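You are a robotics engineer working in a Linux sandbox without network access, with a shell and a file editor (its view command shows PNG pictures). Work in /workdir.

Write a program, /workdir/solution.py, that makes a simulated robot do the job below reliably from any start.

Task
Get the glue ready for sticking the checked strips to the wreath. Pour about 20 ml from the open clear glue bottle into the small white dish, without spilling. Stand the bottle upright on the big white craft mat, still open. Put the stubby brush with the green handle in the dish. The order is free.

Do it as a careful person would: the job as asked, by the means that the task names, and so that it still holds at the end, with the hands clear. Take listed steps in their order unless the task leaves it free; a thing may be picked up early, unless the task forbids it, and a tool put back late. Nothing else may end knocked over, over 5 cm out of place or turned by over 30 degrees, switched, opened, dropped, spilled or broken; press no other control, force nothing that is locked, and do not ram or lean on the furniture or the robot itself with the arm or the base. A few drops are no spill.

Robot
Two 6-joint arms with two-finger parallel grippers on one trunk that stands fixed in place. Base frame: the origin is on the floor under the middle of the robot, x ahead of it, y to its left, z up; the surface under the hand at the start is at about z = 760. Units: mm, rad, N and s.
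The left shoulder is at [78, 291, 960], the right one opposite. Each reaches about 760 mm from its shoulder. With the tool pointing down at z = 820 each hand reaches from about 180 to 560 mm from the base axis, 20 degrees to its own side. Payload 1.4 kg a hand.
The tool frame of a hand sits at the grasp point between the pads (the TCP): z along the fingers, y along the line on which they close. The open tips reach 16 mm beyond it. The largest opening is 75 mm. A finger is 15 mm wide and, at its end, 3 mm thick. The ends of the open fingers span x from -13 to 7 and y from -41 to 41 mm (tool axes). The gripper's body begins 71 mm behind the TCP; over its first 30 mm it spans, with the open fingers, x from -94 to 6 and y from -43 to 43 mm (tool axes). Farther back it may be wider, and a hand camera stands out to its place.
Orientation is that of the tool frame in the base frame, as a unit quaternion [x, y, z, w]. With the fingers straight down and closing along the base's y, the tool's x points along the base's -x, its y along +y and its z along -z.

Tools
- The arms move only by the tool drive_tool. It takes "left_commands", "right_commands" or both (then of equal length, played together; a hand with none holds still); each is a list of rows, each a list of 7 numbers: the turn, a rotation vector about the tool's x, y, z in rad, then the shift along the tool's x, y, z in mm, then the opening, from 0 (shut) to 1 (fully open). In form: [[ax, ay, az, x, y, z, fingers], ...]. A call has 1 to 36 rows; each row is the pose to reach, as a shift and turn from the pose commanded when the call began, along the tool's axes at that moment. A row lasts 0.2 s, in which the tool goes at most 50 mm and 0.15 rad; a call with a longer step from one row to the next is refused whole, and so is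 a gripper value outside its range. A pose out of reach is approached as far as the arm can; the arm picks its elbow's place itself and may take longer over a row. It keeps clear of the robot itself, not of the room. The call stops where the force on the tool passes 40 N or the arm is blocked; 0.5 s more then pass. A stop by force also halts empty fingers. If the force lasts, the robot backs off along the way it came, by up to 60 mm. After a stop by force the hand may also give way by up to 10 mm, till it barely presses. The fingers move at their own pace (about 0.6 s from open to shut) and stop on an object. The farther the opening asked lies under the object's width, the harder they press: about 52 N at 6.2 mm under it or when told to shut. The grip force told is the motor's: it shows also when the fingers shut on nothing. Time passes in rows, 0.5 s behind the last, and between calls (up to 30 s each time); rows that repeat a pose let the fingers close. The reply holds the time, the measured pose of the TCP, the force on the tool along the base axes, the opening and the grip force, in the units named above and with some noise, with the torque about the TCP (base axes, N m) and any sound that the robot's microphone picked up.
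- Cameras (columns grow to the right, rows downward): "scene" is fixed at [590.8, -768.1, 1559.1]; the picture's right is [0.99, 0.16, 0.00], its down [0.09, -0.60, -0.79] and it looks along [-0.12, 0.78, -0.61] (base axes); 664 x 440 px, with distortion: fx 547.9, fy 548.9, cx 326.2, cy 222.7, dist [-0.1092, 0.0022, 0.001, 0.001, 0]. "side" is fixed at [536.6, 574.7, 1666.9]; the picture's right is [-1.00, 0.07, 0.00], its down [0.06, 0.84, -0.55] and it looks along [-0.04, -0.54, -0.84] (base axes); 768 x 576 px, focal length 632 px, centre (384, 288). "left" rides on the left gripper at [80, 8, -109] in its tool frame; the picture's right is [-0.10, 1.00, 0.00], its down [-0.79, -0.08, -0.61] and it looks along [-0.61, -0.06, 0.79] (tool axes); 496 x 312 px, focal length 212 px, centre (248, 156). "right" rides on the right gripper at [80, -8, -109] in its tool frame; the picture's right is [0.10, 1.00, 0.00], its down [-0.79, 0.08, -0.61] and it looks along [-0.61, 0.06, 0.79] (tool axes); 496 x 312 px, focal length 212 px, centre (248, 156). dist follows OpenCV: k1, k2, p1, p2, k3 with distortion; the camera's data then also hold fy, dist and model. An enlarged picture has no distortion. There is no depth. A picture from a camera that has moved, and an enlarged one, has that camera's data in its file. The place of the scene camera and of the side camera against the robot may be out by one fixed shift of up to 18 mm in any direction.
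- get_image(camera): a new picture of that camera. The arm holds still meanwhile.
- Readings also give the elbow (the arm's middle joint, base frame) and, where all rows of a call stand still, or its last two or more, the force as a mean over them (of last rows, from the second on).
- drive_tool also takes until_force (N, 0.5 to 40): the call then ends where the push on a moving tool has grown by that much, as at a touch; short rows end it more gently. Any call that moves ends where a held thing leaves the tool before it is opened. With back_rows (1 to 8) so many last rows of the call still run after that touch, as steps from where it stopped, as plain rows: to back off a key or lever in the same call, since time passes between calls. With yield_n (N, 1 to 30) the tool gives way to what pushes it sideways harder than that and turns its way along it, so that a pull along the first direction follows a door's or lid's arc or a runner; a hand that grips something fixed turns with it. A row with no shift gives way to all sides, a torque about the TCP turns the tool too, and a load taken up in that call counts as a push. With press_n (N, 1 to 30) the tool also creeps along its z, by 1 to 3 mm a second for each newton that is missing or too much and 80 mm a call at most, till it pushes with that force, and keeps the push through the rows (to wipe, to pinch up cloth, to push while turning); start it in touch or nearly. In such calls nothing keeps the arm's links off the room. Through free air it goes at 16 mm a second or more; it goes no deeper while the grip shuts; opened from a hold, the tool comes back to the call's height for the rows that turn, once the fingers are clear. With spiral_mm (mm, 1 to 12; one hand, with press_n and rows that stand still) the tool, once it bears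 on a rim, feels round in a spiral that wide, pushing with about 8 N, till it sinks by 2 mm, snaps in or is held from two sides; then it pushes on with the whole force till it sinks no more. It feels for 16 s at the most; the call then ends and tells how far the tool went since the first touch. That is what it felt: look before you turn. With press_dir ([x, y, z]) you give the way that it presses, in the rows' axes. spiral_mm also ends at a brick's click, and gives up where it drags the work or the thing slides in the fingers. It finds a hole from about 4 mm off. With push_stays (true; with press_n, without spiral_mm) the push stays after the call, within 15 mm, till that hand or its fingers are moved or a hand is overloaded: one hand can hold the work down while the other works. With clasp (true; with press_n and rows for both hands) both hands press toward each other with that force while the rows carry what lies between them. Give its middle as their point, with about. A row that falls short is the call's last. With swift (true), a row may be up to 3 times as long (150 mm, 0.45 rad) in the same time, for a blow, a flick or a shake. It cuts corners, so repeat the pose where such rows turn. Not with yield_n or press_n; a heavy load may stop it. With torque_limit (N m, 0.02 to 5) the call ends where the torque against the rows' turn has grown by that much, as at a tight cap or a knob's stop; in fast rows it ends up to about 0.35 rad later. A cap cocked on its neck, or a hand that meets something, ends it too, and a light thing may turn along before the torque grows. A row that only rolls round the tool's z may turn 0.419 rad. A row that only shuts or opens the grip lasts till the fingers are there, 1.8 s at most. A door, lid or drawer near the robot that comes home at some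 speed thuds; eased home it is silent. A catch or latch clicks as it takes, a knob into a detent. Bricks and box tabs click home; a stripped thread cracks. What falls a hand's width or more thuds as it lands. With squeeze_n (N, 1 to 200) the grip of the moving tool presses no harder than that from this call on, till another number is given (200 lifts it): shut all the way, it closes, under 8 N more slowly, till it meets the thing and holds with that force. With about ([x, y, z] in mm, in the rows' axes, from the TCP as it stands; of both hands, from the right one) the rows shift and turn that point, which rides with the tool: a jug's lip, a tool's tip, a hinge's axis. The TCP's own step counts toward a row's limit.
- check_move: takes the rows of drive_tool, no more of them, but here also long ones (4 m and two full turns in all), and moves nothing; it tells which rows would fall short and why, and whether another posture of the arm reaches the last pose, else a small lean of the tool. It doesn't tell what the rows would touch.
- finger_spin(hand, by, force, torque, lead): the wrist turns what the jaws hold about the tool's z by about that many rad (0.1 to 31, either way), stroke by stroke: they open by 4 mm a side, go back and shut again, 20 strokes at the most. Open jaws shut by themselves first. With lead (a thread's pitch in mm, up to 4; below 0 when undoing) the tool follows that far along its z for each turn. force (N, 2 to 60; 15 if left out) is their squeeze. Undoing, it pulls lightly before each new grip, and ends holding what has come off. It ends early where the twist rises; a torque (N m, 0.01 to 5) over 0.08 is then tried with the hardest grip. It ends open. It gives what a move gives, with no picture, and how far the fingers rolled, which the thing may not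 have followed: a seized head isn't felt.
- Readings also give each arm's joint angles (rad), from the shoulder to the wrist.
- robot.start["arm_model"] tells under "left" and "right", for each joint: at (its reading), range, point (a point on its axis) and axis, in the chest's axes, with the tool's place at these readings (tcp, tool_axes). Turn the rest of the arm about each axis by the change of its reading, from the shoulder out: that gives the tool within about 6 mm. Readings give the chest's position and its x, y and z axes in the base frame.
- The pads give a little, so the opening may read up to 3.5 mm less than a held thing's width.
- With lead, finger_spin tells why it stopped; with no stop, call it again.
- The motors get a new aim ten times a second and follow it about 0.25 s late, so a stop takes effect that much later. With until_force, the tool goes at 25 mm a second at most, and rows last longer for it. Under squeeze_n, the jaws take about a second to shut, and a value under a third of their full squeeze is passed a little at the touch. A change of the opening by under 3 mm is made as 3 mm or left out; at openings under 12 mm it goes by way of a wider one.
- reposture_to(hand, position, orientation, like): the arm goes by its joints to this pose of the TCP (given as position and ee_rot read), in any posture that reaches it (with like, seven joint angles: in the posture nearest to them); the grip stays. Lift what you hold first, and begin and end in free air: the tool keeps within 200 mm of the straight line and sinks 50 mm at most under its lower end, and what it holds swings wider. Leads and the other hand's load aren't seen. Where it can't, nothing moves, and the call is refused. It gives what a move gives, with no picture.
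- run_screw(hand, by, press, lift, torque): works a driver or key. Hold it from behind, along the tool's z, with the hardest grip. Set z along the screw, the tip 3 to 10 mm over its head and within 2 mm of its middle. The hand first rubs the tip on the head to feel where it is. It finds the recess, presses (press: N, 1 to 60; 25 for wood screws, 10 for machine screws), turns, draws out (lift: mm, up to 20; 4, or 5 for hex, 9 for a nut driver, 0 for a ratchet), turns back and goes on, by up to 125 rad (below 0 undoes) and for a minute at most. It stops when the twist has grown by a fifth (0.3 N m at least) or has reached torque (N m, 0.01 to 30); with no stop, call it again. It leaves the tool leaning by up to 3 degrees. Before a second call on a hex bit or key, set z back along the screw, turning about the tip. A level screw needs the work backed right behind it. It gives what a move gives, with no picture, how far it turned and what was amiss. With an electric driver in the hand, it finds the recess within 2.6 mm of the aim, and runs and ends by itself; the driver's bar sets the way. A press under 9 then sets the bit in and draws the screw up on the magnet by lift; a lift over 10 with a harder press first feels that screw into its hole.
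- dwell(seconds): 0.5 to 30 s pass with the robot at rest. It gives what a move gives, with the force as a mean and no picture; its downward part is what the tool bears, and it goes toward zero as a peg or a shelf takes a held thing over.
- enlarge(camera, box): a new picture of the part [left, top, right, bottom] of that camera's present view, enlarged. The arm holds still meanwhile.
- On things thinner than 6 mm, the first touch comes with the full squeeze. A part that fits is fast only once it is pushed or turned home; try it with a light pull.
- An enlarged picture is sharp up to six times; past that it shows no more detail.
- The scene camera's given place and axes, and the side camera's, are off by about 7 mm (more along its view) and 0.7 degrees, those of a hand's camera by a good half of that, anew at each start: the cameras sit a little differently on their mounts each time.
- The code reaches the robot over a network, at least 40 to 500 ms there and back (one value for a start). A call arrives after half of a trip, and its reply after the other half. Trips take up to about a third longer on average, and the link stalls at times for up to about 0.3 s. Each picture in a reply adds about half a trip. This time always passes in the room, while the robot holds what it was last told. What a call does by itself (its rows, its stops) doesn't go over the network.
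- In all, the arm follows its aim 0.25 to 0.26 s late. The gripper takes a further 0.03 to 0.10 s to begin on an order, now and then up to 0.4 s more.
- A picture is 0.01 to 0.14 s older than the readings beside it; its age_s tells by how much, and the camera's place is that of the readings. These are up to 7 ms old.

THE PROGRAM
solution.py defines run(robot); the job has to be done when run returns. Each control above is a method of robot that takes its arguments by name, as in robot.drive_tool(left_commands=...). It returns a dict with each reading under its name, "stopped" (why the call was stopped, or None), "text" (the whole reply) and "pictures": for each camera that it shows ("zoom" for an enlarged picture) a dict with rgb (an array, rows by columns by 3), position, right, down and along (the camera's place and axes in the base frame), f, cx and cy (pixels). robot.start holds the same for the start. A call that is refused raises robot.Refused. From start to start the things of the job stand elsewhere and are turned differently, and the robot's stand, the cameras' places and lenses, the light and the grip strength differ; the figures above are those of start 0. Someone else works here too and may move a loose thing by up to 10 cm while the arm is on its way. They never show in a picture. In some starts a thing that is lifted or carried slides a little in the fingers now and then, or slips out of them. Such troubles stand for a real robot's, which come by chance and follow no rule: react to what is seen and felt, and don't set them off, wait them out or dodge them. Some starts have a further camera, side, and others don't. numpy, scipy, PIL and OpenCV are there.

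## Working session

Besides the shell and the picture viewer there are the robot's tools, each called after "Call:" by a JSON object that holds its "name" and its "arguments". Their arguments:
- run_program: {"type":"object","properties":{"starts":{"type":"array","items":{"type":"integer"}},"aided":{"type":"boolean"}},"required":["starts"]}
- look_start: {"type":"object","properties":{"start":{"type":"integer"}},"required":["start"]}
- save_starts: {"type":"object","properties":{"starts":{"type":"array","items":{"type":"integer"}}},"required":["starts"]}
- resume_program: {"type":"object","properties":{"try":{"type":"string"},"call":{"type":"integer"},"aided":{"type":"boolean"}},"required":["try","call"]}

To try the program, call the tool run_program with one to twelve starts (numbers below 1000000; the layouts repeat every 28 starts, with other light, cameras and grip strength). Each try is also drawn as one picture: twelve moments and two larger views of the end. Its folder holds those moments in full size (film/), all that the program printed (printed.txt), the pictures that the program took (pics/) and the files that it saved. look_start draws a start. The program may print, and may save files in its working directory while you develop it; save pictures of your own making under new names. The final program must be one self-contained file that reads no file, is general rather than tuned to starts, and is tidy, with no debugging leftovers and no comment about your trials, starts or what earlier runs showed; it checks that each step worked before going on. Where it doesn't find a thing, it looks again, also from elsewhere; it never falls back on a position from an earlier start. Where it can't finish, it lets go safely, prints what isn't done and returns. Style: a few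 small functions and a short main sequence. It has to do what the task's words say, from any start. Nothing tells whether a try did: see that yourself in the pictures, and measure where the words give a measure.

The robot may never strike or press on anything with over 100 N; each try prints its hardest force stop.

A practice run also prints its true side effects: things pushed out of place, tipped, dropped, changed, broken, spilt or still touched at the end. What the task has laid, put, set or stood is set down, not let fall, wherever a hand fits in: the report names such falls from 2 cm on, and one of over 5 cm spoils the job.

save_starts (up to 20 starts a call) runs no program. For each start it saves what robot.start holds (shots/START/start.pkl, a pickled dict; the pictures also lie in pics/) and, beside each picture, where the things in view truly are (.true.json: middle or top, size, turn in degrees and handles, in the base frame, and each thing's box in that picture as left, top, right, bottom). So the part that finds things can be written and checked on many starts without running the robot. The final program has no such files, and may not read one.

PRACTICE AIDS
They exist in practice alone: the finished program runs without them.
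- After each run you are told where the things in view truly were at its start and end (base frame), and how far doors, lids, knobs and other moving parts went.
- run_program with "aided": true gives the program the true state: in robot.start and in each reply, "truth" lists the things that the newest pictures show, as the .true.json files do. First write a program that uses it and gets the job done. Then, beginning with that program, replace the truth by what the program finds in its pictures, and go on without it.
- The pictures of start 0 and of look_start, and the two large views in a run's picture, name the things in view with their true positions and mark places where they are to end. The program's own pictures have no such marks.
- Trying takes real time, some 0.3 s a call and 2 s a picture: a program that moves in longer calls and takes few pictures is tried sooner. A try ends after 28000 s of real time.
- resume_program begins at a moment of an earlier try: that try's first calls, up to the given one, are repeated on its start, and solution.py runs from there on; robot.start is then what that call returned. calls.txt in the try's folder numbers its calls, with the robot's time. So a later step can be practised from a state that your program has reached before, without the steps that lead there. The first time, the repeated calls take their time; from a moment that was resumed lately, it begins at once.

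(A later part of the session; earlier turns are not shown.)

Call:
{"name": "run_program", "arguments": {"starts": [33,34,88,94,97,102,105,108,110,87,106,91], "aided": true}}

```text
start 33: the program ran to its end; ended at 261 s after 101 calls; force stops 0; side effects: none; picture: runs/029_start33/film.png
truly, at the start (base frame, mm): tacky glue bottle middle [371.0, -169.0, 818.0], turned -139.0 degrees; glue dish middle [288.0, 101.0, 775.0], turned 3.0 degrees; craft mat middle [733.0, 102.0, 761.0], turned -90.0 degrees; stubby brush middle [276.0, -29.0, 767.0], turned -77.0 degrees; glue bottle cap middle [300.0, -230.0, 779.0], turned -90.0 degrees; spring clamp middle [443.0, 255.0, 765.0], turned -75.0 degrees; fifth clamp jaw middle [455.0, 262.0, 765.0], turned to -0.0 degrees (shut 0.0, open 34.0); spring clamp middle [463.0, 320.0, 765.0], turned -24.0 degrees; fourth clamp jaw middle [465.0, 333.0, 765.0], turned to -0.0 degrees (shut 0.0, open 34.0); spring clamp middle [456.0, 373.0, 765.0], turned 22.0 degrees; glue stick middle [523.0, -298.0, 774.0], slid to 0.0 (shut 0.0, open 60.0); third clamp jaw middle [448.0, 384.0, 765.0], turned to -0.0 degrees (shut 0.0, open 34.0); spring clamp middle [462.0, 429.0, 765.0], turned -12.0 degrees; second clamp jaw middle [462.0, 443.0, 765.0], turned to -0.0 degrees (shut 0.0, open 34.0); glue gun middle [636.0, -332.0, 774.0], turned 6.0 degrees; glue gun switch middle [574.0, -377.0, 789.0], slid to -0.0 (shut 0.0, open 6.0)
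truly, at the end (base frame, mm): tacky glue bottle middle [583.0, -69.0, 820.0], turned 92.0 degrees; glue dish middle [288.0, 101.0, 775.0], turned 3.0 degrees; craft mat middle [734.0, 102.0, 761.0], turned -90.0 degrees; stubby brush middle [280.0, 92.0, 786.0], turned 29.0 degrees
truly, parts that move: fifth clamp jaw turns from 0 (shut) to 34 (open) degrees: -0 at the start, -0 to -0 on the way, -0 at the end; fourth clamp jaw turns from 0 (shut) to 34 (open) degrees: -0 at the start, -0 to -0 on the way, -0 at the end; glue stick slides from 0 (shut) to 60 (open) mm: 0 at the start, 0 to 0 on the way, 0 at the end; third clamp jaw turns from 0 (shut) to 34 (open) degrees: -0 at the start, -0 to -0 on the way, -0 at the end; second clamp jaw turns from 0 (shut) to 34 (open) degrees: -0 at the start, -0 to -0 on the way, -0 at the end; glue gun switch slides from 0 (shut) to 6 (open) mm: -0 at the start, -0 to -0 on the way, -0 at the end; glue gun trigger turns from 0 (shut) to 17 (open) degrees: -0 at the start, -0 to -0 on the way, -0 at the end; first clamp jaw turns from 0 (shut) to 34 (open) degrees: -0 at the start, -0 to -0 on the way, -0 at the end
stand_bottle: the right arm was held up
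The dish holds about 20.3 ml of glue.

start 34: the program ran to its end; ended at 936 s after 299 calls; force stops 0; side effects: none; picture: runs/029_start34/film.png
truly, at the start (base frame, mm): tacky glue bottle middle [361.0, -59.0, 818.0], turned 153.0 degrees; glue dish middle [392.0, 84.0, 775.0], turned 66.0 degrees; craft mat middle [783.0, 52.0, 761.0], turned -90.0 degrees; stubby brush middle [290.0, -141.0, 767.0], turned 150.0 degrees; glue bottle cap middle [350.0, -280.0, 779.0], turned -90.0 degrees; spring clamp middle [493.0, 205.0, 765.0], turned -75.0 degrees; fifth clamp jaw middle [505.0, 212.0, 765.0], turned to -0.0 degrees (shut 0.0, open 34.0); spring clamp middle [513.0, 270.0, 765.0], turned -24.0 degrees; fourth clamp jaw middle [515.0, 283.0, 765.0], turned to -0.0 degrees (shut 0.0, open 34.0); spring clamp middle [506.0, 323.0, 765.0], turned 22.0 degrees; third clamp jaw middle [498.0, 334.0, 765.0], turned to -0.0 degrees (shut 0.0, open 34.0); spring clamp middle [512.0, 379.0, 765.0], turned -12.0 degrees; glue stick middle [573.0, -348.0, 774.0], slid to 0.0 (shut 0.0, open 60.0); second clamp jaw middle [512.0, 393.0, 765.0], turned to -0.0 degrees (shut 0.0, open 34.0); spring clamp middle [510.0, 428.0, 765.0], turned 10.0 degrees; first clamp jaw middle [504.0, 441.0, 765.0], turned to -0.0 degrees (shut 0.0, open 34.0)
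truly, at the end (base frame, mm): tacky glue bottle middle [632.0, -169.0, 820.0], turned 134.0 degrees; glue dish middle [392.0, 84.0, 775.0], turned 66.0 degrees; craft mat middle [783.0, 52.0, 761.0], turned -90.0 degrees; stubby brush middle [399.0, 90.0, 795.0], turned -55.0 degrees
truly, parts that move: fifth clamp jaw turns from 0 (shut) to 34 (open) degrees: -0 at the start, -0 to -0 on the way, -0 at the end; fourth clamp jaw turns from 0 (shut) to 34 (open) degrees: -0 at the start, -0 to -0 on the way, -0 at the end; third clamp jaw turns from 0 (shut) to 34 (open) degrees: -0 at the start, -0 to -0 on the way, -0 at the end; glue stick slides from 0 (shut) to 60 (open) mm: 0 at the start, 0 to 0 on the way, 0 at the end; second clamp jaw turns from 0 (shut) to 34 (open) degrees: -0 at the start, -0 to -0 on the way, -0 at the end; first clamp jaw turns from 0 (shut) to 34 (open) degrees: -0 at the start, -0 to -0 on the way, -0 at the end; glue gun switch slides from 0 (shut) to 6 (open) mm: -0 at the start, -0 to -0 on the way, -0 at the end; glue gun trigger turns from 0 (shut) to 17 (open) degrees: -0 at the start, -0 to -0 on the way, -0 at the end
pour_glue: only 17 ml came out
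pour_glue: only 17 ml came out
stand_bottle: the bottle is not where it was seen
put_brush: the brush left the fingers
The dish holds about 19.1 ml of glue.

start 88: the program ran to its end; ended at 306 s after 117 calls; force stops 0; side effects: none; picture: runs/029_start88/film.png
truly, at the start (base frame, mm): tacky glue bottle middle [358.0, -217.0, 818.0], turned -30.0 degrees; glue dish middle [425.0, 6.0, 775.0], turned 156.0 degrees; craft mat middle [733.0, 52.0, 761.0], turned -90.0 degrees; stubby brush middle [203.0, -148.0, 767.0], turned -94.0 degrees; glue bottle cap middle [300.0, -280.0, 779.0], turned -90.0 degrees; spring clamp middle [443.0, 205.0, 765.0], turned -75.0 degrees; glue stick middle [523.0, -348.0, 774.0], slid to 0.0 (shut 0.0, open 60.0); fifth clamp jaw middle [455.0, 212.0, 765.0], turned to -0.0 degrees (shut 0.0, open 34.0); spring clamp middle [463.0, 270.0, 765.0], turned -24.0 degrees; fourth clamp jaw middle [465.0, 283.0, 765.0], turned to -0.0 degrees (shut 0.0, open 34.0); glue gun switch middle [574.0, -427.0, 789.0], slid to -0.0 (shut 0.0, open 6.0); glue gun middle [636.0, -382.0, 774.0], turned 6.0 degrees; spring clamp middle [456.0, 323.0, 765.0], turned 22.0 degrees; third clamp jaw middle [448.0, 334.0, 765.0], turned to -0.0 degrees (shut 0.0, open 34.0); glue gun trigger middle [616.0, -377.0, 774.0], turned to -0.0 degrees (shut 0.0, open 17.0); clear ruler middle [673.0, -247.0, 763.0], turned -85.0 degrees
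truly, at the end (base frame, mm): tacky glue bottle middle [605.0, -150.0, 820.0], turned -38.0 degrees; glue dish middle [425.0, 6.0, 775.0], turned 156.0 degrees; craft mat middle [733.0, 52.0, 761.0], turned -90.0 degrees; stubby brush middle [430.0, 13.0, 785.0], turned -125.0 degrees
truly, parts that move: glue stick slides from 0 (shut) to 60 (open) mm: 0 at the start, 0 to 0 on the way, 0 at the end; fifth clamp jaw turns from 0 (shut) to 34 (open) degrees: -0 at the start, -0 to -0 on the way, -0 at the end; fourth clamp jaw turns from 0 (shut) to 34 (open) degrees: -0 at the start, -0 to -0 on the way, -0 at the end; glue gun switch slides from 0 (shut) to 6 (open) mm: -0 at the start, -0 to -0 on the way, -0 at the end; third clamp jaw turns from 0 (shut) to 34 (open) degrees: -0 at the start, -0 to -0 on the way, -0 at the end; glue gun trigger turns from 0 (shut) to 17 (open) degrees: -0 at the start, -0 to -0 on the way, -0 at the end; second clamp jaw turns from 0 (shut) to 34 (open) degrees: -0 at the start, -0 to -0 on the way, -0 at the end
The dish holds about 19.7 ml of glue.

start 94: the program ran to its end; ended at 1078 s after 331 calls; force stops 0; side effects: tacky glue tipped; spilled 8 ml or g; something was spilt; picture: runs/029_start94/film.png
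truly, at the start (base frame, mm): tacky glue bottle middle [431.0, -223.0, 818.0], turned -1.0 degrees; glue dish middle [412.0, -104.0, 775.0], turned 164.0 degrees; craft mat middle [683.0, 2.0, 761.0], turned -90.0 degrees; stubby brush middle [237.0, -176.0, 767.0], turned 150.0 degrees; glue bottle cap middle [250.0, -330.0, 779.0], turned -90.0 degrees; spring clamp middle [393.0, 155.0, 765.0], turned -75.0 degrees; fifth clamp jaw middle [405.0, 162.0, 765.0], turned to -0.0 degrees (shut 0.0, open 34.0); glue stick middle [473.0, -398.0, 774.0], slid to 0.0 (shut 0.0, open 60.0); spring clamp middle [413.0, 220.0, 765.0], turned -24.0 degrees; fourth clamp jaw middle [415.0, 233.0, 765.0], turned to -0.0 degrees (shut 0.0, open 34.0); spring clamp middle [406.0, 273.0, 765.0], turned 22.0 degrees; glue gun middle [586.0, -432.0, 774.0], turned 6.0 degrees; third clamp jaw middle [398.0, 284.0, 765.0], turned to -0.0 degrees (shut 0.0, open 34.0); glue gun switch middle [524.0, -477.0, 789.0], slid to -0.0 (shut 0.0, open 6.0); glue gun trigger middle [566.0, -427.0, 774.0], turned to -0.0 degrees (shut 0.0, open 17.0); clear ruler middle [623.0, -297.0, 763.0], turned -85.0 degrees
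truly, at the end (base frame, mm): tacky glue bottle middle [411.0, -217.0, 783.0], turned 50.0 degrees; glue dish middle [423.0, -95.0, 775.0], turned 161.0 degrees; craft mat middle [683.0, 2.0, 761.0], turned -90.0 degrees; stubby brush middle [237.0, -176.0, 767.0], turned 150.0 degrees; glue stick middle [473.0, -398.0, 774.0], slid to 0.0 (shut 0.0, open 60.0); glue bottle cap middle [250.0, -330.0, 779.0], turned -90.0 degrees; glue gun middle [586.0, -432.0, 774.0], turned 6.0 degrees; clear ruler middle [623.0, -297.0, 763.0], turned -85.0 degrees; glue gun trigger middle [566.0, -427.0, 774.0], turned to -0.0 degrees (shut 0.0, open 17.0); glue gun switch middle [524.0, -477.0, 789.0], slid to -0.0 (shut 0.0, open 6.0); thread tangle middle [703.0, -54.0, 764.0]; loose thread middle [727.0, -61.0, 763.0]
truly, parts that move: fifth clamp jaw turns from 0 (shut) to 34 (open) degrees: -0 at the start, -0 to -0 on the way, -0 at the end; glue stick slides from 0 (shut) to 60 (open) mm: 0 at the start, 0 to 0 on the way, 0 at the end; fourth clamp jaw turns from 0 (shut) to 34 (open) degrees: -0 at the start, -0 to -0 on the way, -0 at the end; third clamp jaw turns from 0 (shut) to 34 (open) degrees: -0 at the start, -0 to -0 on the way, -0 at the end; glue gun switch slides from 0 (shut) to 6 (open) mm: -0 at the start, -0 to -0 on the way, -0 at the end; glue gun trigger turns from 0 (shut) to 17 (open) degrees: -0 at the start, -0 to -0 on the way, -0 at the end; first clamp jaw turns from 0 (shut) to 34 (open) degrees: -0 at the start, -0 to -0 on the way, -0 at the end; second clamp jaw turns from 0 (shut) to 34 (open) degrees: -0 at the start, -0 to -0 on the way, -0 at the end
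pour_glue: only 15 ml came out
pour_glue: only 15 ml came out
pour_glue: the right arm was held up
pour_glue: the bottle is not where it was seen
pour_glue: the bottle is not where it was seen
File "solution.py", line 1097, in call
    if s.n > 330: raise RuntimeError('too long')
                  ^^^^^^^^^^^^^^^^^^^^^^^^^^^^^^
RuntimeError: too long

start 97: the program ran to its end; ended at 385 s after 143 calls; force stops 0; side effects: none; picture: runs/029_start97/film.png
truly, at the start (base frame, mm): tacky glue bottle middle [400.0, -291.0, 818.0], turned 120.0 degrees; glue dish middle [314.0, 115.0, 775.0], turned -88.0 degrees; craft mat middle [733.0, 52.0, 761.0], turned -90.0 degrees; stubby brush middle [211.0, -40.0, 767.0], turned 161.0 degrees; spring clamp middle [443.0, 205.0, 765.0], turned -75.0 degrees; fifth clamp jaw middle [455.0, 212.0, 765.0], turned to -0.0 degrees (shut 0.0, open 34.0); glue bottle cap middle [300.0, -280.0, 779.0], turned -90.0 degrees; spring clamp middle [463.0, 270.0, 765.0], turned -24.0 degrees; fourth clamp jaw middle [465.0, 283.0, 765.0], turned to -0.0 degrees (shut 0.0, open 34.0); spring clamp middle [456.0, 323.0, 765.0], turned 22.0 degrees; third clamp jaw middle [448.0, 334.0, 765.0], turned to -0.0 degrees (shut 0.0, open 34.0); glue stick middle [523.0, -348.0, 774.0], slid to 0.0 (shut 0.0, open 60.0); spring clamp middle [462.0, 379.0, 765.0], turned -12.0 degrees; second clamp jaw middle [462.0, 393.0, 765.0], turned to -0.0 degrees (shut 0.0, open 34.0); sponge middle [460.0, -725.0, 776.0]; spring clamp middle [460.0, 428.0, 765.0], turned 10.0 degrees
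truly, at the end (base frame, mm): tacky glue bottle middle [596.0, -127.0, 820.0], turned 142.0 degrees; glue dish middle [314.0, 115.0, 775.0], turned -88.0 degrees; craft mat middle [733.0, 52.0, 761.0], turned -90.0 degrees; stubby brush middle [319.0, 122.0, 785.0], turned -127.0 degrees; glue bottle cap middle [300.0, -280.0, 779.0], turned -90.0 degrees
truly, parts that move: fifth clamp jaw turns from 0 (shut) to 34 (open) degrees: -0 at the start, -0 to -0 on the way, -0 at the end; fourth clamp jaw turns from 0 (shut) to 34 (open) degrees: -0 at the start, -0 to -0 on the way, -0 at the end; third clamp jaw turns from 0 (shut) to 34 (open) degrees: -0 at the start, -0 to -0 on the way, -0 at the end; glue stick slides from 0 (shut) to 60 (open) mm: 0 at the start, 0 to 0 on the way, 0 at the end; second clamp jaw turns from 0 (shut) to 34 (open) degrees: -0 at the start, -0 to -0 on the way, -0 at the end; glue gun trigger turns from 0 (shut) to 17 (open) degrees: -0 at the start, -0 to -0 on the way, -0 at the end; first clamp jaw turns from 0 (shut) to 34 (open) degrees: -0 at the start, -0 to -0 on the way, -0 at the end; glue gun switch slides from 0 (shut) to 6 (open) mm: -0 at the start, -0 to -0 on the way, -0 at the end
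put_brush: the brush left the fingers
The dish holds about 23.5 ml of glue.

start 102: the program ran to its end; ended at 527 s after 206 calls; force stops 0; side effects: none; picture: runs/029_start102/film.png
truly, at the start (base frame, mm): tacky glue bottle middle [149.0, -473.0, 818.0], turned 161.0 degrees; glue dish middle [348.0, -180.0, 775.0], turned 140.0 degrees; craft mat middle [591.0, -517.0, 761.0], turned -135.0 degrees; stubby brush middle [221.0, -410.0, 767.0], turned -160.0 degrees; glue stick middle [159.0, -652.0, 774.0], slid to 0.0 (shut 0.0, open 60.0); glue bottle cap middle [49.0, -445.0, 779.0], turned -135.0 degrees; glue gun switch middle [140.0, -743.0, 789.0], slid to -0.0 (shut 0.0, open 6.0); glue gun middle [215.0, -756.0, 774.0], turned -39.0 degrees; glue gun trigger middle [204.0, -737.0, 774.0], turned to -0.0 degrees (shut 0.0, open 17.0); clear ruler middle [337.0, -686.0, 763.0], turned -130.0 degrees
truly, at the end (base frame, mm): tacky glue bottle middle [373.0, -573.0, 820.0], turned 75.0 degrees; glue dish middle [348.0, -180.0, 775.0], turned 140.0 degrees; craft mat middle [591.0, -517.0, 761.0], turned -135.0 degrees; stubby brush middle [353.0, -172.0, 785.0], turned -121.0 degrees; glue bottle cap middle [49.0, -445.0, 779.0], turned -135.0 degrees; glue stick middle [159.0, -652.0, 774.0], slid to 0.0 (shut 0.0, open 60.0); glue gun middle [215.0, -756.0, 774.0], turned -39.0 degrees; glue gun trigger middle [204.0, -737.0, 774.0], turned to -0.0 degrees (shut 0.0, open 17.0); sponge middle [-152.0, -873.0, 776.0]; clear ruler middle [337.0, -686.0, 763.0], turned -130.0 degrees
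truly, parts that move: glue stick slides from 0 (shut) to 60 (open) mm: 0 at the start, 0 to 0 on the way, 0 at the end; glue gun switch slides from 0 (shut) to 6 (open) mm: -0 at the start, -0 to -0 on the way, -0 at the end; glue gun trigger turns from 0 (shut) to 17 (open) degrees: -0 at the start, -0 to -0 on the way, -0 at the end; fifth clamp jaw turns from 0 (shut) to 34 (open) degrees: -0 at the start, -0 to -0 on the way, -0 at the end; fourth clamp jaw turns from 0 (shut) to 34 (open) degrees: -0 at the start, -0 to -0 on the way, -0 at the end; third clamp jaw turns from 0 (shut) to 34 (open) degrees: -0 at the start, -0 to -0 on the way, -0 at the end; second clamp jaw turns from 0 (shut) to 34 (open) degrees: -0 at the start, -0 to -0 on the way, -0 at the end; first clamp jaw turns from 0 (shut) to 34 (open) degrees: -0 at the start, -0 to -0 on the way, -0 at the end
pour_glue: only 0 ml came out
pour_glue: the bottle left the fingers
pour_glue: the bottle left the fingers
The dish holds about 19.1 ml of glue.

start 105: the program ran to its end; ended at 1015 s after 331 calls; force stops 0; side effects: tacky glue tipped; spilled 27 ml or g; tacky glue was dropped, not set down; something was spilt; picture: runs/029_start105/film.png
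truly, at the start (base frame, mm): tacky glue bottle middle [146.0, -469.0, 818.0], turned 3.0 degrees; glue dish middle [378.0, -195.0, 775.0], turned 105.0 degrees; craft mat middle [591.0, -517.0, 761.0], turned -135.0 degrees; stubby brush middle [206.0, -252.0, 767.0], turned -81.0 degrees; glue bottle cap middle [50.0, -445.0, 779.0], turned -135.0 degrees; spring clamp middle [494.0, -204.0, 765.0], turned -120.0 degrees; fifth clamp jaw middle [507.0, -208.0, 765.0], turned to -0.0 degrees (shut 0.0, open 34.0); spring clamp middle [554.0, -172.0, 765.0], turned -69.0 degrees; fourth clamp jaw middle [565.0, -164.0, 765.0], turned to -0.0 degrees (shut 0.0, open 34.0); spring clamp middle [587.0, -129.0, 765.0], turned -23.0 degrees; third clamp jaw middle [588.0, -115.0, 765.0], turned to -0.0 degrees (shut 0.0, open 34.0); spring clamp middle [630.0, -94.0, 765.0], turned -57.0 degrees; glue stick middle [159.0, -652.0, 774.0], slid to 0.0 (shut 0.0, open 60.0); second clamp jaw middle [639.0, -84.0, 765.0], turned to -0.0 degrees (shut 0.0, open 34.0)
truly, at the end (base frame, mm): tacky glue bottle middle [271.0, -257.0, 783.0], turned -178.0 degrees; glue dish middle [378.0, -195.0, 775.0], turned 105.0 degrees; craft mat middle [591.0, -517.0, 761.0], turned -135.0 degrees; stubby brush middle [206.0, -252.0, 767.0], turned -81.0 degrees; glue bottle cap middle [50.0, -445.0, 779.0], turned -135.0 degrees; glue stick middle [159.0, -652.0, 774.0], slid to 0.0 (shut 0.0, open 60.0); glue gun middle [215.0, -756.0, 774.0], turned -39.0 degrees; glue gun trigger middle [205.0, -737.0, 774.0], turned to -0.0 degrees (shut 0.0, open 17.0); clear ruler middle [337.0, -686.0, 763.0], turned -130.0 degrees
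truly, parts that move: fifth clamp jaw turns from 0 (shut) to 34 (open) degrees: -0 at the start, -0 to -0 on the way, -0 at the end; fourth clamp jaw turns from 0 (shut) to 34 (open) degrees: -0 at the start, -0 to -0 on the way, -0 at the end; third clamp jaw turns from 0 (shut) to 34 (open) degrees: -0 at the start, -0 to -0 on the way, -0 at the end; glue stick slides from 0 (shut) to 60 (open) mm: 0 at the start, 0 to 0 on the way, 0 at the end; second clamp jaw turns from 0 (shut) to 34 (open) degrees: -0 at the start, -0 to -0 on the way, -0 at the end; glue gun trigger turns from 0 (shut) to 17 (open) degrees: -0 at the start, -0 to -0 on the way, -0 at the end; first clamp jaw turns from 0 (shut) to 34 (open) degrees: -0 at the start, -0 to -0 on the way, -0 at the end; glue gun switch slides from 0 (shut) to 6 (open) mm: -0 at the start, -0 to -0 on the way, -0 at the end
pour_glue: the bottle is not where it was seen
pour_glue: the bottle is not where it was seen
pour_glue: the bottle is not where it was seen
pour_glue: the bottle is not where it was seen
pour_glue: the bottle is not where it was seen
pour_glue: the bottle is not where it was seen
pour_glue: the bottle is not where it was seen
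pour_glue: the bottle is not where it was seen
Not done: pour glue
stand_bottle: nothing was felt under the hand
clear_hands: the left arm was held up
clear_hands: the left arm was held up
clear_hands: the left arm was held up
clear_hands: the bottle left the fingers
stand_bottle: the bottle is not where it was seen
stand_bottle: the bottle is not where it was seen
stand_bottle: the bottle is not where it was seen
stand_bottle: the bottle is not where it was seen
stand_bottle: the bottle is not where it was seen
File "solution.py", line 1097, in call
    if s.n > 330: raise RuntimeError('too long')
                  ^^^^^^^^^^^^^^^^^^^^^^^^^^^^^^
RuntimeError: too long

start 108: the program ran to its end; ended at 315 s after 116 calls; force stops 0; side effects: none; picture: runs/029_start108/film.png
truly, at the start (base frame, mm): tacky glue bottle middle [387.0, 185.0, 818.0], turned 147.0 degrees; glue dish middle [223.0, 222.0, 775.0], turned 20.0 degrees; craft mat middle [446.0, 520.0, 761.0], turned -45.0 degrees; stubby brush middle [228.0, 15.0, 767.0], turned -15.0 degrees; glue bottle cap middle [375.0, -21.0, 779.0], turned -45.0 degrees; fifth clamp jaw middle [137.0, 436.0, 765.0], turned to -0.0 degrees (shut 0.0, open 34.0); spring clamp middle [133.0, 423.0, 765.0], turned -30.0 degrees; near fabric edge middle [363.0, 564.0, 771.0], its own corners [[344.0, 560.0, 764.0], [445.0, 390.0, 763.0], [478.0, 414.0, 765.0], [372.0, 575.0, 772.0]], 67% lying open; spring clamp middle [101.0, 483.0, 765.0], turned 21.0 degrees; thread tangle middle [500.0, 494.0, 764.0]; check fabric middle [411.0, 581.0, 774.0], its own corners [[373.0, 575.0, 772.0], [478.0, 415.0, 767.0], [521.0, 414.0, 771.0], [427.0, 590.0, 779.0]], 48% lying open; fourth clamp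 jaw middle [93.0, 494.0, 765.0], turned to -0.0 degrees (shut 0.0, open 34.0); loose thread middle [522.0, 506.0, 763.0]; far fabric edge middle [454.0, 584.0, 773.0], its own corners [[427.0, 590.0, 780.0], [522.0, 415.0, 772.0], [547.0, 432.0, 766.0], [462.0, 593.0, 763.0]], 47% lying open; spring clamp middle [58.0, 516.0, 765.0], turned 67.0 degrees; third clamp jaw middle [45.0, 518.0, 765.0], turned to -0.0 degrees (shut 0.0, open 34.0)
truly, at the end (base frame, mm): tacky glue bottle middle [205.0, 613.0, 820.0], turned -151.0 degrees; glue dish middle [223.0, 222.0, 775.0], turned 20.0 degrees; craft mat middle [446.0, 520.0, 761.0], turned -45.0 degrees; stubby brush middle [217.0, 228.0, 785.0], turned -48.0 degrees; spring clamp middle [23.0, 559.0, 765.0], turned 33.0 degrees; second clamp jaw middle [13.0, 569.0, 765.0], turned to -0.0 degrees (shut 0.0, open 34.0); spring clamp middle [-13.0, 593.0, 765.0], turned 55.0 degrees; first clamp jaw middle [-26.0, 597.0, 765.0], turned to -0.0 degrees (shut 0.0, open 34.0); third clamp jaw middle [45.0, 518.0, 765.0], turned to -0.0 degrees (shut 0.0, open 34.0); spring clamp middle [58.0, 516.0, 765.0], turned 67.0 degrees; fourth clamp jaw middle [93.0, 494.0, 765.0], turned to -0.0 degrees (shut 0.0, open 34.0); spring clamp middle [101.0, 483.0, 765.0], turned 21.0 degrees; fifth clamp jaw middle [137.0, 436.0, 765.0], turned to -0.0 degrees (shut 0.0, open 34.0); spring clamp middle [133.0, 423.0, 765.0], turned -30.0 degrees; wire wreath ring middle [-71.0, 750.0, 767.0], turned -33.0 degrees; near fabric edge middle [363.0, 564.0, 771.0], its own corners [[344.0, 560.0, 764.0], [445.0, 390.0, 763.0], [478.0, 414.0, 765.0], [372.0, 575.0, 772.0]], 67% lying open
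truly, parts that move: fifth clamp jaw turns from 0 (shut) to 34 (open) degrees: -0 at the start, -0 to -0 on the way, -0 at the end; fourth clamp jaw turns from 0 (shut) to 34 (open) degrees: -0 at the start, -0 to -0 on the way, -0 at the end; third clamp jaw turns from 0 (shut) to 34 (open) degrees: -0 at the start, -0 to -0 on the way, -0 at the end; second clamp jaw turns from 0 (shut) to 34 (open) degrees: -0 at the start, -0 to -0 on the way, -0 at the end; first clamp jaw turns from 0 (shut) to 34 (open) degrees: -0 at the start, -0 to -0 on the way, -0 at the end; glue stick slides from 0 (shut) to 60 (open) mm: 0 at the start, 0 to 0 on the way, 0 at the end; glue gun trigger turns from 0 (shut) to 17 (open) degrees: -0 at the start, -0 to -0 on the way, -0 at the end; glue gun switch slides from 0 (shut) to 6 (open) mm: -0 at the start, -0 to -0 on the way, -0 at the end
put_brush: the brush is not where it was seen
The dish holds about 19.7 ml of glue.

start 110: the program ran to its end; ended at 349 s after 125 calls; force stops 0; side effects: none; picture: runs/029_start110/film.png
truly, at the start (base frame, mm): tacky glue bottle middle [306.0, -24.0, 818.0], turned -105.0 degrees; glue dish middle [348.0, 143.0, 775.0], turned 91.0 degrees; craft mat middle [683.0, 102.0, 761.0], turned -90.0 degrees; stubby brush middle [220.0, -104.0, 767.0], turned 40.0 degrees; spring clamp middle [393.0, 255.0, 765.0], turned -75.0 degrees; fifth clamp jaw middle [405.0, 262.0, 765.0], turned to -0.0 degrees (shut 0.0, open 34.0); glue bottle cap middle [250.0, -230.0, 779.0], turned -90.0 degrees; spring clamp middle [413.0, 320.0, 765.0], turned -24.0 degrees; fourth clamp jaw middle [415.0, 333.0, 765.0], turned to -0.0 degrees (shut 0.0, open 34.0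); spring clamp middle [406.0, 373.0, 765.0], turned 22.0 degrees; third clamp jaw middle [398.0, 384.0, 765.0], turned to -0.0 degrees (shut 0.0, open 34.0); spring clamp middle [412.0, 429.0, 765.0], turned -12.0 degrees; second clamp jaw middle [412.0, 443.0, 765.0], turned to -0.0 degrees (shut 0.0, open 34.0); glue stick middle [473.0, -298.0, 774.0], slid to 0.0 (shut 0.0, open 60.0); spring clamp middle [410.0, 478.0, 765.0], turned 10.0 degrees; first clamp jaw middle [404.0, 491.0, 765.0], turned to -0.0 degrees (shut 0.0, open 34.0)
truly, at the end (base frame, mm): tacky glue bottle middle [553.0, -55.0, 820.0], turned 95.0 degrees; glue dish middle [348.0, 142.0, 775.0], turned 91.0 degrees; craft mat middle [683.0, 102.0, 761.0], turned -90.0 degrees; stubby brush middle [357.0, 140.0, 785.0], turned 169.0 degrees; glue bottle cap middle [250.0, -230.0, 779.0], turned -90.0 degrees
truly, parts that move: fifth clamp jaw turns from 0 (shut) to 34 (open) degrees: -0 at the start, -0 to -0 on the way, -0 at the end; fourth clamp jaw turns from 0 (shut) to 34 (open) degrees: -0 at the start, -0 to -0 on the way, -0 at the end; third clamp jaw turns from 0 (shut) to 34 (open) degrees: -0 at the start, -0 to -0 on the way, -0 at the end; second clamp jaw turns from 0 (shut) to 34 (open) degrees: -0 at the start, -0 to -0 on the way, -0 at the end; glue stick slides from 0 (shut) to 60 (open) mm: 0 at the start, 0 to 0 on the way, 0 at the end; first clamp jaw turns from 0 (shut) to 34 (open) degrees: -0 at the start, -0 to -0 on the way, -0 at the end; glue gun trigger turns from 0 (shut) to 17 (open) degrees: -0 at the start, -0 to -0 on the way, -0 at the end; glue gun switch slides from 0 (shut) to 6 (open) mm: -0 at the start, -0 to -0 on the way, -0 at the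 end
The dish holds about 19.7 ml of glue.

start 87: the program ran to its end; ended at 446 s after 171 calls; force stops 0; side effects: stencil brush tipped; picture: runs/029_start87/film.png
truly, at the start (base frame, mm): tacky glue bottle middle [730.0, -48.0, 818.0], turned -95.0 degrees; glue dish middle [438.0, -5.0, 775.0], turned -127.0 degrees; craft mat middle [764.0, 273.0, 761.0], turned -45.0 degrees; stubby brush middle [579.0, -220.0, 767.0], turned 18.0 degrees; third clamp jaw middle [363.0, 270.0, 765.0], turned to -0.0 degrees (shut 0.0, open 34.0); spring clamp middle [376.0, 268.0, 765.0], turned 67.0 degrees; spring clamp middle [419.0, 235.0, 765.0], turned 21.0 degrees; fourth clamp jaw middle [411.0, 247.0, 765.0], turned to -0.0 degrees (shut 0.0, open 34.0); spring clamp middle [452.0, 176.0, 765.0], turned -30.0 degrees; spring clamp middle [342.0, 312.0, 765.0], turned 33.0 degrees; fifth clamp jaw middle [455.0, 189.0, 765.0], turned to -0.0 degrees (shut 0.0, open 34.0); second clamp jaw middle [331.0, 321.0, 765.0], turned to -0.0 degrees (shut 0.0, open 34.0); spring clamp middle [305.0, 345.0, 765.0], turned 55.0 degrees; first clamp jaw middle [292.0, 350.0, 765.0], turned to -0.0 degrees (shut 0.0, open 34.0); wire wreath ring middle [247.0, 502.0, 767.0], turned -33.0 degrees
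truly, at the end (base frame, mm): tacky glue bottle middle [467.0, 597.0, 827.0], turned 97.0 degrees; glue dish middle [436.0, -5.0, 775.0], turned -128.0 degrees; craft mat middle [764.0, 273.0, 761.0], turned -45.0 degrees; stubby brush middle [441.0, 1.0, 785.0], turned -128.0 degrees; wire wreath ring middle [247.0, 502.0, 767.0], turned -33.0 degrees; fabric strip middle [196.0, 744.0, 762.0], its own corners [[41.0, 566.0, 762.0], [394.0, 872.0, 760.0], [371.0, 907.0, 760.0], [12.0, 595.0, 765.0]], 100% lying open; first clamp jaw middle [292.0, 350.0, 765.0], turned to -0.0 degrees (shut 0.0, open 34.0); stringy fabric strip middle [274.0, 715.0, 762.0], its own corners [[107.0, 550.0, 760.0], [482.0, 831.0, 763.0], [460.0, 866.0, 761.0], [77.0, 579.0, 765.0]], 100% lying open; spring clamp middle [305.0, 345.0, 765.0], turned 55.0 degrees; fabric strip middle [174.0, 822.0, 762.0], its own corners [[24.0, 638.0, 762.0], [360.0, 967.0, 760.0], [333.0, 999.0, 760.0], [-5.0, 668.0, 760.0]], 100% lying open; second clamp jaw middle [331.0, 321.0, 765.0], turned to -0.0 degrees (shut 0.0, open 34.0)
truly, parts that move: third clamp jaw turns from 0 (shut) to 34 (open) degrees: -0 at the start, -0 to -0 on the way, -0 at the end; fourth clamp jaw turns from 0 (shut) to 34 (open) degrees: -0 at the start, -0 to -0 on the way, -0 at the end; fifth clamp jaw turns from 0 (shut) to 34 (open) degrees: -0 at the start, -0 to -0 on the way, -0 at the end; second clamp jaw turns from 0 (shut) to 34 (open) degrees: -0 at the start, -0 to -0 on the way, -0 at the end; first clamp jaw turns from 0 (shut) to 34 (open) degrees: -0 at the start, -0 to -0 on the way, -0 at the end; glue stick slides from 0 (shut) to 60 (open) mm: 0 at the start, 0 to 0 on the way, 0 at the end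; glue gun trigger turns from 0 (shut) to 17 (open) degrees: -0 at the start, -0 to -0 on the way, -0 at the end; glue gun switch slides from 0 (shut) to 6 (open) mm: -0 at the start, -0 to -0 on the way, -0 at the end
put_brush: the brush is not where it was seen
put_brush: the brush left the fingers
The dish holds about 22.2 ml of glue.

start 106: the program ran to its end; ended at 356 s after 138 calls; force stops 0; side effects: none; picture: runs/029_start106/film.png
truly, at the start (base frame, mm): tacky glue bottle middle [640.0, -29.0, 818.0], turned 63.0 degrees; glue dish middle [487.0, -63.0, 775.0], turned 6.0 degrees; craft mat middle [764.0, 273.0, 761.0], turned -45.0 degrees; stubby brush middle [582.0, -189.0, 767.0], turned 87.0 degrees; spring clamp middle [452.0, 176.0, 765.0], turned -30.0 degrees; third clamp jaw middle [363.0, 270.0, 765.0], turned to -0.0 degrees (shut 0.0, open 34.0); spring clamp middle [376.0, 268.0, 765.0], turned 67.0 degrees; spring clamp middle [419.0, 235.0, 765.0], turned 21.0 degrees; fourth clamp jaw middle [411.0, 247.0, 765.0], turned to -0.0 degrees (shut 0.0, open 34.0); fifth clamp jaw middle [455.0, 189.0, 765.0], turned to -0.0 degrees (shut 0.0, open 34.0); spring clamp middle [342.0, 312.0, 765.0], turned 33.0 degrees; second clamp jaw middle [331.0, 321.0, 765.0], turned to -0.0 degrees (shut 0.0, open 34.0); spring clamp middle [305.0, 345.0, 765.0], turned 55.0 degrees; first clamp jaw middle [292.0, 350.0, 765.0], turned to -0.0 degrees (shut 0.0, open 34.0)
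truly, at the end (base frame, mm): tacky glue bottle middle [528.0, 330.0, 820.0], turned -140.0 degrees; glue dish middle [483.0, -61.0, 775.0], turned 7.0 degrees; craft mat middle [764.0, 273.0, 761.0], turned -45.0 degrees; stubby brush middle [493.0, -53.0, 786.0], turned -166.0 degrees; wire wreath ring middle [247.0, 502.0, 767.0], turned -33.0 degrees; fabric strip middle [196.0, 744.0, 762.0], its own corners [[41.0, 566.0, 762.0], [394.0, 872.0, 760.0], [371.0, 907.0, 760.0], [12.0, 595.0, 765.0]], 100% lying open; first clamp jaw middle [292.0, 350.0, 765.0], turned to -0.0 degrees (shut 0.0, open 34.0); spring clamp middle [305.0, 345.0, 765.0], turned 55.0 degrees; stringy fabric strip middle [274.0, 715.0, 762.0], its own corners [[107.0, 550.0, 760.0], [482.0, 831.0, 763.0], [460.0, 866.0, 761.0], [77.0, 579.0, 765.0]], 100% lying open; fabric strip middle [174.0, 822.0, 762.0], its own corners [[24.0, 638.0, 762.0], [360.0, 967.0, 760.0], [333.0, 999.0, 760.0], [-5.0, 668.0, 760.0]], 100% lying open; second clamp jaw middle [331.0, 321.0, 765.0], turned to -0.0 degrees (shut 0.0, open 34.0)
truly, parts that move: third clamp jaw turns from 0 (shut) to 34 (open) degrees: -0 at the start, -0 to -0 on the way, -0 at the end; fourth clamp jaw turns from 0 (shut) to 34 (open) degrees: -0 at the start, -0 to -0 on the way, -0 at the end; fifth clamp jaw turns from 0 (shut) to 34 (open) degrees: -0 at the start, -0 to -0 on the way, -0 at the end; second clamp jaw turns from 0 (shut) to 34 (open) degrees: -0 at the start, -0 to -0 on the way, -0 at the end; first clamp jaw turns from 0 (shut) to 34 (open) degrees: -0 at the start, -0 to -0 on the way, -0 at the end; glue stick slides from 0 (shut) to 60 (open) mm: 0 at the start, 0 to 0 on the way, 0 at the end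; glue gun trigger turns from 0 (shut) to 17 (open) degrees: -0 at the start, -0 to -0 on the way, -0 at the end; glue gun switch slides from 0 (shut) to 6 (open) mm: -0 at the start, -0 to -0 on the way, -0 at the end
The dish holds about 20.3 ml of glue.

start 91: the program ran to its end; ended at 320 s after 104 calls; force stops 0; side effects: none; picture: runs/029_start91/film.png
truly, at the start (base frame, mm): tacky glue bottle middle [296.0, -213.0, 818.0], turned 110.0 degrees; glue dish middle [325.0, 53.0, 775.0], turned -171.0 degrees; craft mat middle [733.0, 2.0, 761.0], turned -90.0 degrees; stubby brush middle [269.0, -89.0, 767.0], turned -72.0 degrees; glue bottle cap middle [300.0, -330.0, 779.0], turned -90.0 degrees; spring clamp middle [443.0, 155.0, 765.0], turned -75.0 degrees; fifth clamp jaw middle [455.0, 162.0, 765.0], turned to -0.0 degrees (shut 0.0, open 34.0); spring clamp middle [463.0, 220.0, 765.0], turned -24.0 degrees; fourth clamp jaw middle [465.0, 233.0, 765.0], turned to -0.0 degrees (shut 0.0, open 34.0); spring clamp middle [456.0, 273.0, 765.0], turned 22.0 degrees; third clamp jaw middle [448.0, 284.0, 765.0], turned to -0.0 degrees (shut 0.0, open 34.0); spring clamp middle [462.0, 329.0, 765.0], turned -12.0 degrees; second clamp jaw middle [462.0, 343.0, 765.0], turned to -0.0 degrees (shut 0.0, open 34.0); glue stick middle [523.0, -398.0, 774.0], slid to 0.0 (shut 0.0, open 60.0); spring clamp middle [460.0, 378.0, 765.0], turned 10.0 degrees; first clamp jaw middle [454.0, 391.0, 765.0], turned to -0.0 degrees (shut 0.0, open 34.0)
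truly, at the end (base frame, mm): tacky glue bottle middle [587.0, -200.0, 820.0], turned -32.0 degrees; glue dish middle [325.0, 53.0, 775.0], turned -171.0 degrees; craft mat middle [733.0, 2.0, 761.0], turned -90.0 degrees; stubby brush middle [322.0, 44.0, 785.0], turned 71.0 degrees; glue bottle cap middle [300.0, -330.0, 779.0], turned -90.0 degrees
truly, parts that move: fifth clamp jaw turns from 0 (shut) to 34 (open) degrees: -0 at the start, -0 to -0 on the way, -0 at the end; fourth clamp jaw turns from 0 (shut) to 34 (open) degrees: -0 at the start, -0 to -0 on the way, -0 at the end; third clamp jaw turns from 0 (shut) to 34 (open) degrees: -0 at the start, -0 to -0 on the way, -0 at the end; second clamp jaw turns from 0 (shut) to 34 (open) degrees: -0 at the start, -0 to -0 on the way, -0 at the end; glue stick slides from 0 (shut) to 60 (open) mm: 0 at the start, 0 to 0 on the way, 0 at the end; first clamp jaw turns from 0 (shut) to 34 (open) degrees: -0 at the start, -0 to -0 on the way, -0 at the end; glue gun trigger turns from 0 (shut) to 17 (open) degrees: -0 at the start, -0 to -0 on the way, -0 at the end; glue gun switch slides from 0 (shut) to 6 (open) mm: -0 at the start, -0 to -0 on the way, -0 at the end
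The dish holds about 19.7 ml of glue.
```

```bash
cd /workdir; grep -v "^> offset" runs/029_start105/log.txt | head -90 | cut -c1-190
```

```text
zoom tacky glue bottle
1 enlarge side bottle[146 -469 818]/3/0 dish[378 -195 775]/105/0 brush[206 -252 767]/-81/0 cap[50 -445 779]/-135/0 mat[591 -517 761]/-135/0
zoom tacky glue bottle
2 enlarge scene bottle[146 -469 818]/3/0 dish[378 -195 775]/105/0 brush[206 -252 767]/-81/0 mat[591 -517 761]/-135/0
3 t5 l 14r [374 432 1002] F [0 -1 -1] w 75.1 err [2 1 -2] 0.7d
4 t8 l 13r [-14 512 979] F [-1 5 2] w 75.1 err [-2 1 2] 0.3d
5 t13 r 19r [-11 -512 977] F [1 -4 2] w 75.1 err [1 -2 0] 0.4d
6 get_image scene
> locate bottle 0.95 [150. -480. 760.] yaw0
> locate dish 1.06 [382. -204. 760.] yaw0
> find_mat 1.37 [516. 668. 760.] yaw-44
> plan_bottle right pitch 72 camup False [[432. -48. 760.]]
7 t22 r 6r [150 -461 974] F [0 -3 3] w 75.1 err [0 -1 1] 0.5d
8 get_image right
> locate bottle 0.73 [156.9 -496.9 766.] lean[-3.1 3.5] yaw0
> hover bottle right 36 ease [37.2 34.6 36.2 47.9]
9 t24 r 3r [154 -470 940] F [0 0 3] w 75.1 err [1 3 2] 0.6d
10 get_image right
> locate bottle 0.69 [155.8 -491.5 764.9] lean[-4.7 -0.5] yaw-0
11 t26 r 3r [151 -473 896] F [2 0 2] w 75.1 err [0 -1 0] 0.5d
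12 get_image right
> locate bottle 0.43 [143.3 -504.6 757.1] lean[1.5 1.6] yaw-0
pour_glue: the bottle is not where it was seen
13 t29 r 4r [149 -471 934] F [1 2 -3] w 75.1 err [-2 1 -6] 0.4d
14 t31 r 5r [-11 -511 979] F [1 2 -3] w 75.1 err [1 -1 1] 0.1d
15 get_image scene
> locate bottle 0.96 [150. -480. 760.] yaw0
> locate dish 1.07 [382. -204. 760.] yaw0
> find_mat 1.37 [512. 672. 760.] yaw-44
> plan_bottle right pitch 72 camup False [[432. -48. 760.]]
16 t40 r 6r [150 -463 976] F [0 -4 3] w 75.1 err [0 -3 3] 0.5d
17 get_image right
> locate bottle 0.76 [154.5 -496.2 764.] lean[-1.4 2.2] yaw0
> hover bottle right 36 ease [37.1 34.4 34.5 47.9]
18 t42 r 3r [154 -469 937] F [1 1 2] w 75.1 err [1 4 1] 0.5d
19 get_image right
> locate bottle 0.70 [153.2 -491.2 765.] lean[-2.8 -0.6] yaw-0
20 t45 r 3r [149 -474 897] F [1 2 3] w 75.1 err [-1 -2 0] 0.5d
21 get_image right
> locate bottle 0.45 [146.4 -502.5 757.8] lean[-0.6 0.9] yaw0
pour_glue: the bottle is not where it was seen
22 t47 r 4r [149 -472 934] F [1 0 -3] w 75.1 err [0 2 -6] 0.6d
23 t49 r 5r [-11 -510 979] F [2 2 -3] w 75.1 err [1 0 2] 0.6d
24 get_image scene
> locate bottle 0.95 [150. -480. 760.] yaw0
> locate dish 1.06 [382. -204. 760.] yaw0
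> find_mat 1.37 [512. 672. 760.] yaw-44
> plan_bottle right pitch 72 camup False [[432. -48. 760.]]
25 t57 r 6r [149 -463 975] F [0 -4 2] w 75.1 err [-1 -3 3] 0.5d
26 get_image right
> locate bottle 0.75 [154.4 -494.5 765.8] lean[-1.6 1.8] yaw0
> hover bottle right 36 ease [36.2 33.8 35.7 46.9]
27 t60 r 3r [153 -470 939] F [0 0 2] w 75.1 err [1 2 2] 0.5d
28 get_image right
> locate bottle 0.70 [152.2 -498.3 766.3] lean[-2. 5.2] yaw0
29 t63 r 3r [150 -473 897] F [1 0 2] w 75.1 err [0 -1 -1] 0.4d
30 get_image right
> locate bottle 0.48 [149.3 -493.1 763.8] lean[-2.2 0.1] yaw0
pour_glue: the bottle is not where it was seen
31 t65 r 4r [148 -471 934] F [1 0 -3] w 75.1 err [-1 2 -6] 0.7d
32 t67 r 5r [-11 -512 980] F [3 4 -3] w 75.1 err [1 -1 3] 0.4d
33 get_image scene
> locate bottle 0.95 [150. -480. 760.] yaw0
> locate dish 1.05 [382. -204. 760.] yaw0
> find_mat 1.37 [512. 672. 760.] yaw-44
> plan_bottle right pitch 72 camup False [[432. -48. 760.]]
34 t76 r 6r [150 -464 975] F [0 -4 3] w 75.1 err [0 -4 2] 0.7d
35 get_image right
> locate bottle 0.75 [158.6 -495.2 766.9] lean[-4.6 2.9] yaw0
> hover bottle right 36 ease [36.6 34.1 35.5 47.1]
36 t79 r 3r [153 -468 940] F [-1 0 1] w 75.1 err [0 3 2] 0.6d
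37 get_image right
> locate bottle 0.71 [156.9 -490.9 765.3] lean[-5. -1.] yaw-0
38 t82 r 3r [153 -472 897] F [1 -1 2] w 75.1 err [2 0 0] 0.6d
39 get_image right
> locate bottle 0.45 [148.5 -492.3 765.] lean[-1.6 1.1] yaw0
pour_glue: the bottle is not where it was seen
40 t84 r 4r [151 -470 933] F [1 1 -2] w 75.1 err [-1 2 -7] 0.4d
41 t86 r 5r [-12 -510 979] F [2 5 -4] w 75.1 err [0 0 2] 0.3d
42 get_image scene
> locate bottle 0.95 [150. -480. 760.] yaw0
> locate dish 1.05 [382. -204. 760.] yaw0
> find_mat 1.37 [512. 672. 760.] yaw-44
> plan_bottle right pitch 72 camup False [[432. -48. 760.]]
43 t94 r 6r [150 -463 976] F [0 -3 2] w 75.1 err [0 -3 3] 0.4d
44 get_image right
> locate bottle 0.78 [159.5 -494.9 764.7] lean[-5.1 1.5] yaw0
> hover bottle right 36 ease [37.5 34.5 35. 48.]
45 t97 r 3r [154 -471 938] F [0 0 2] w 75.1 err [0 2 2] 0.4d
46 get_image right
```

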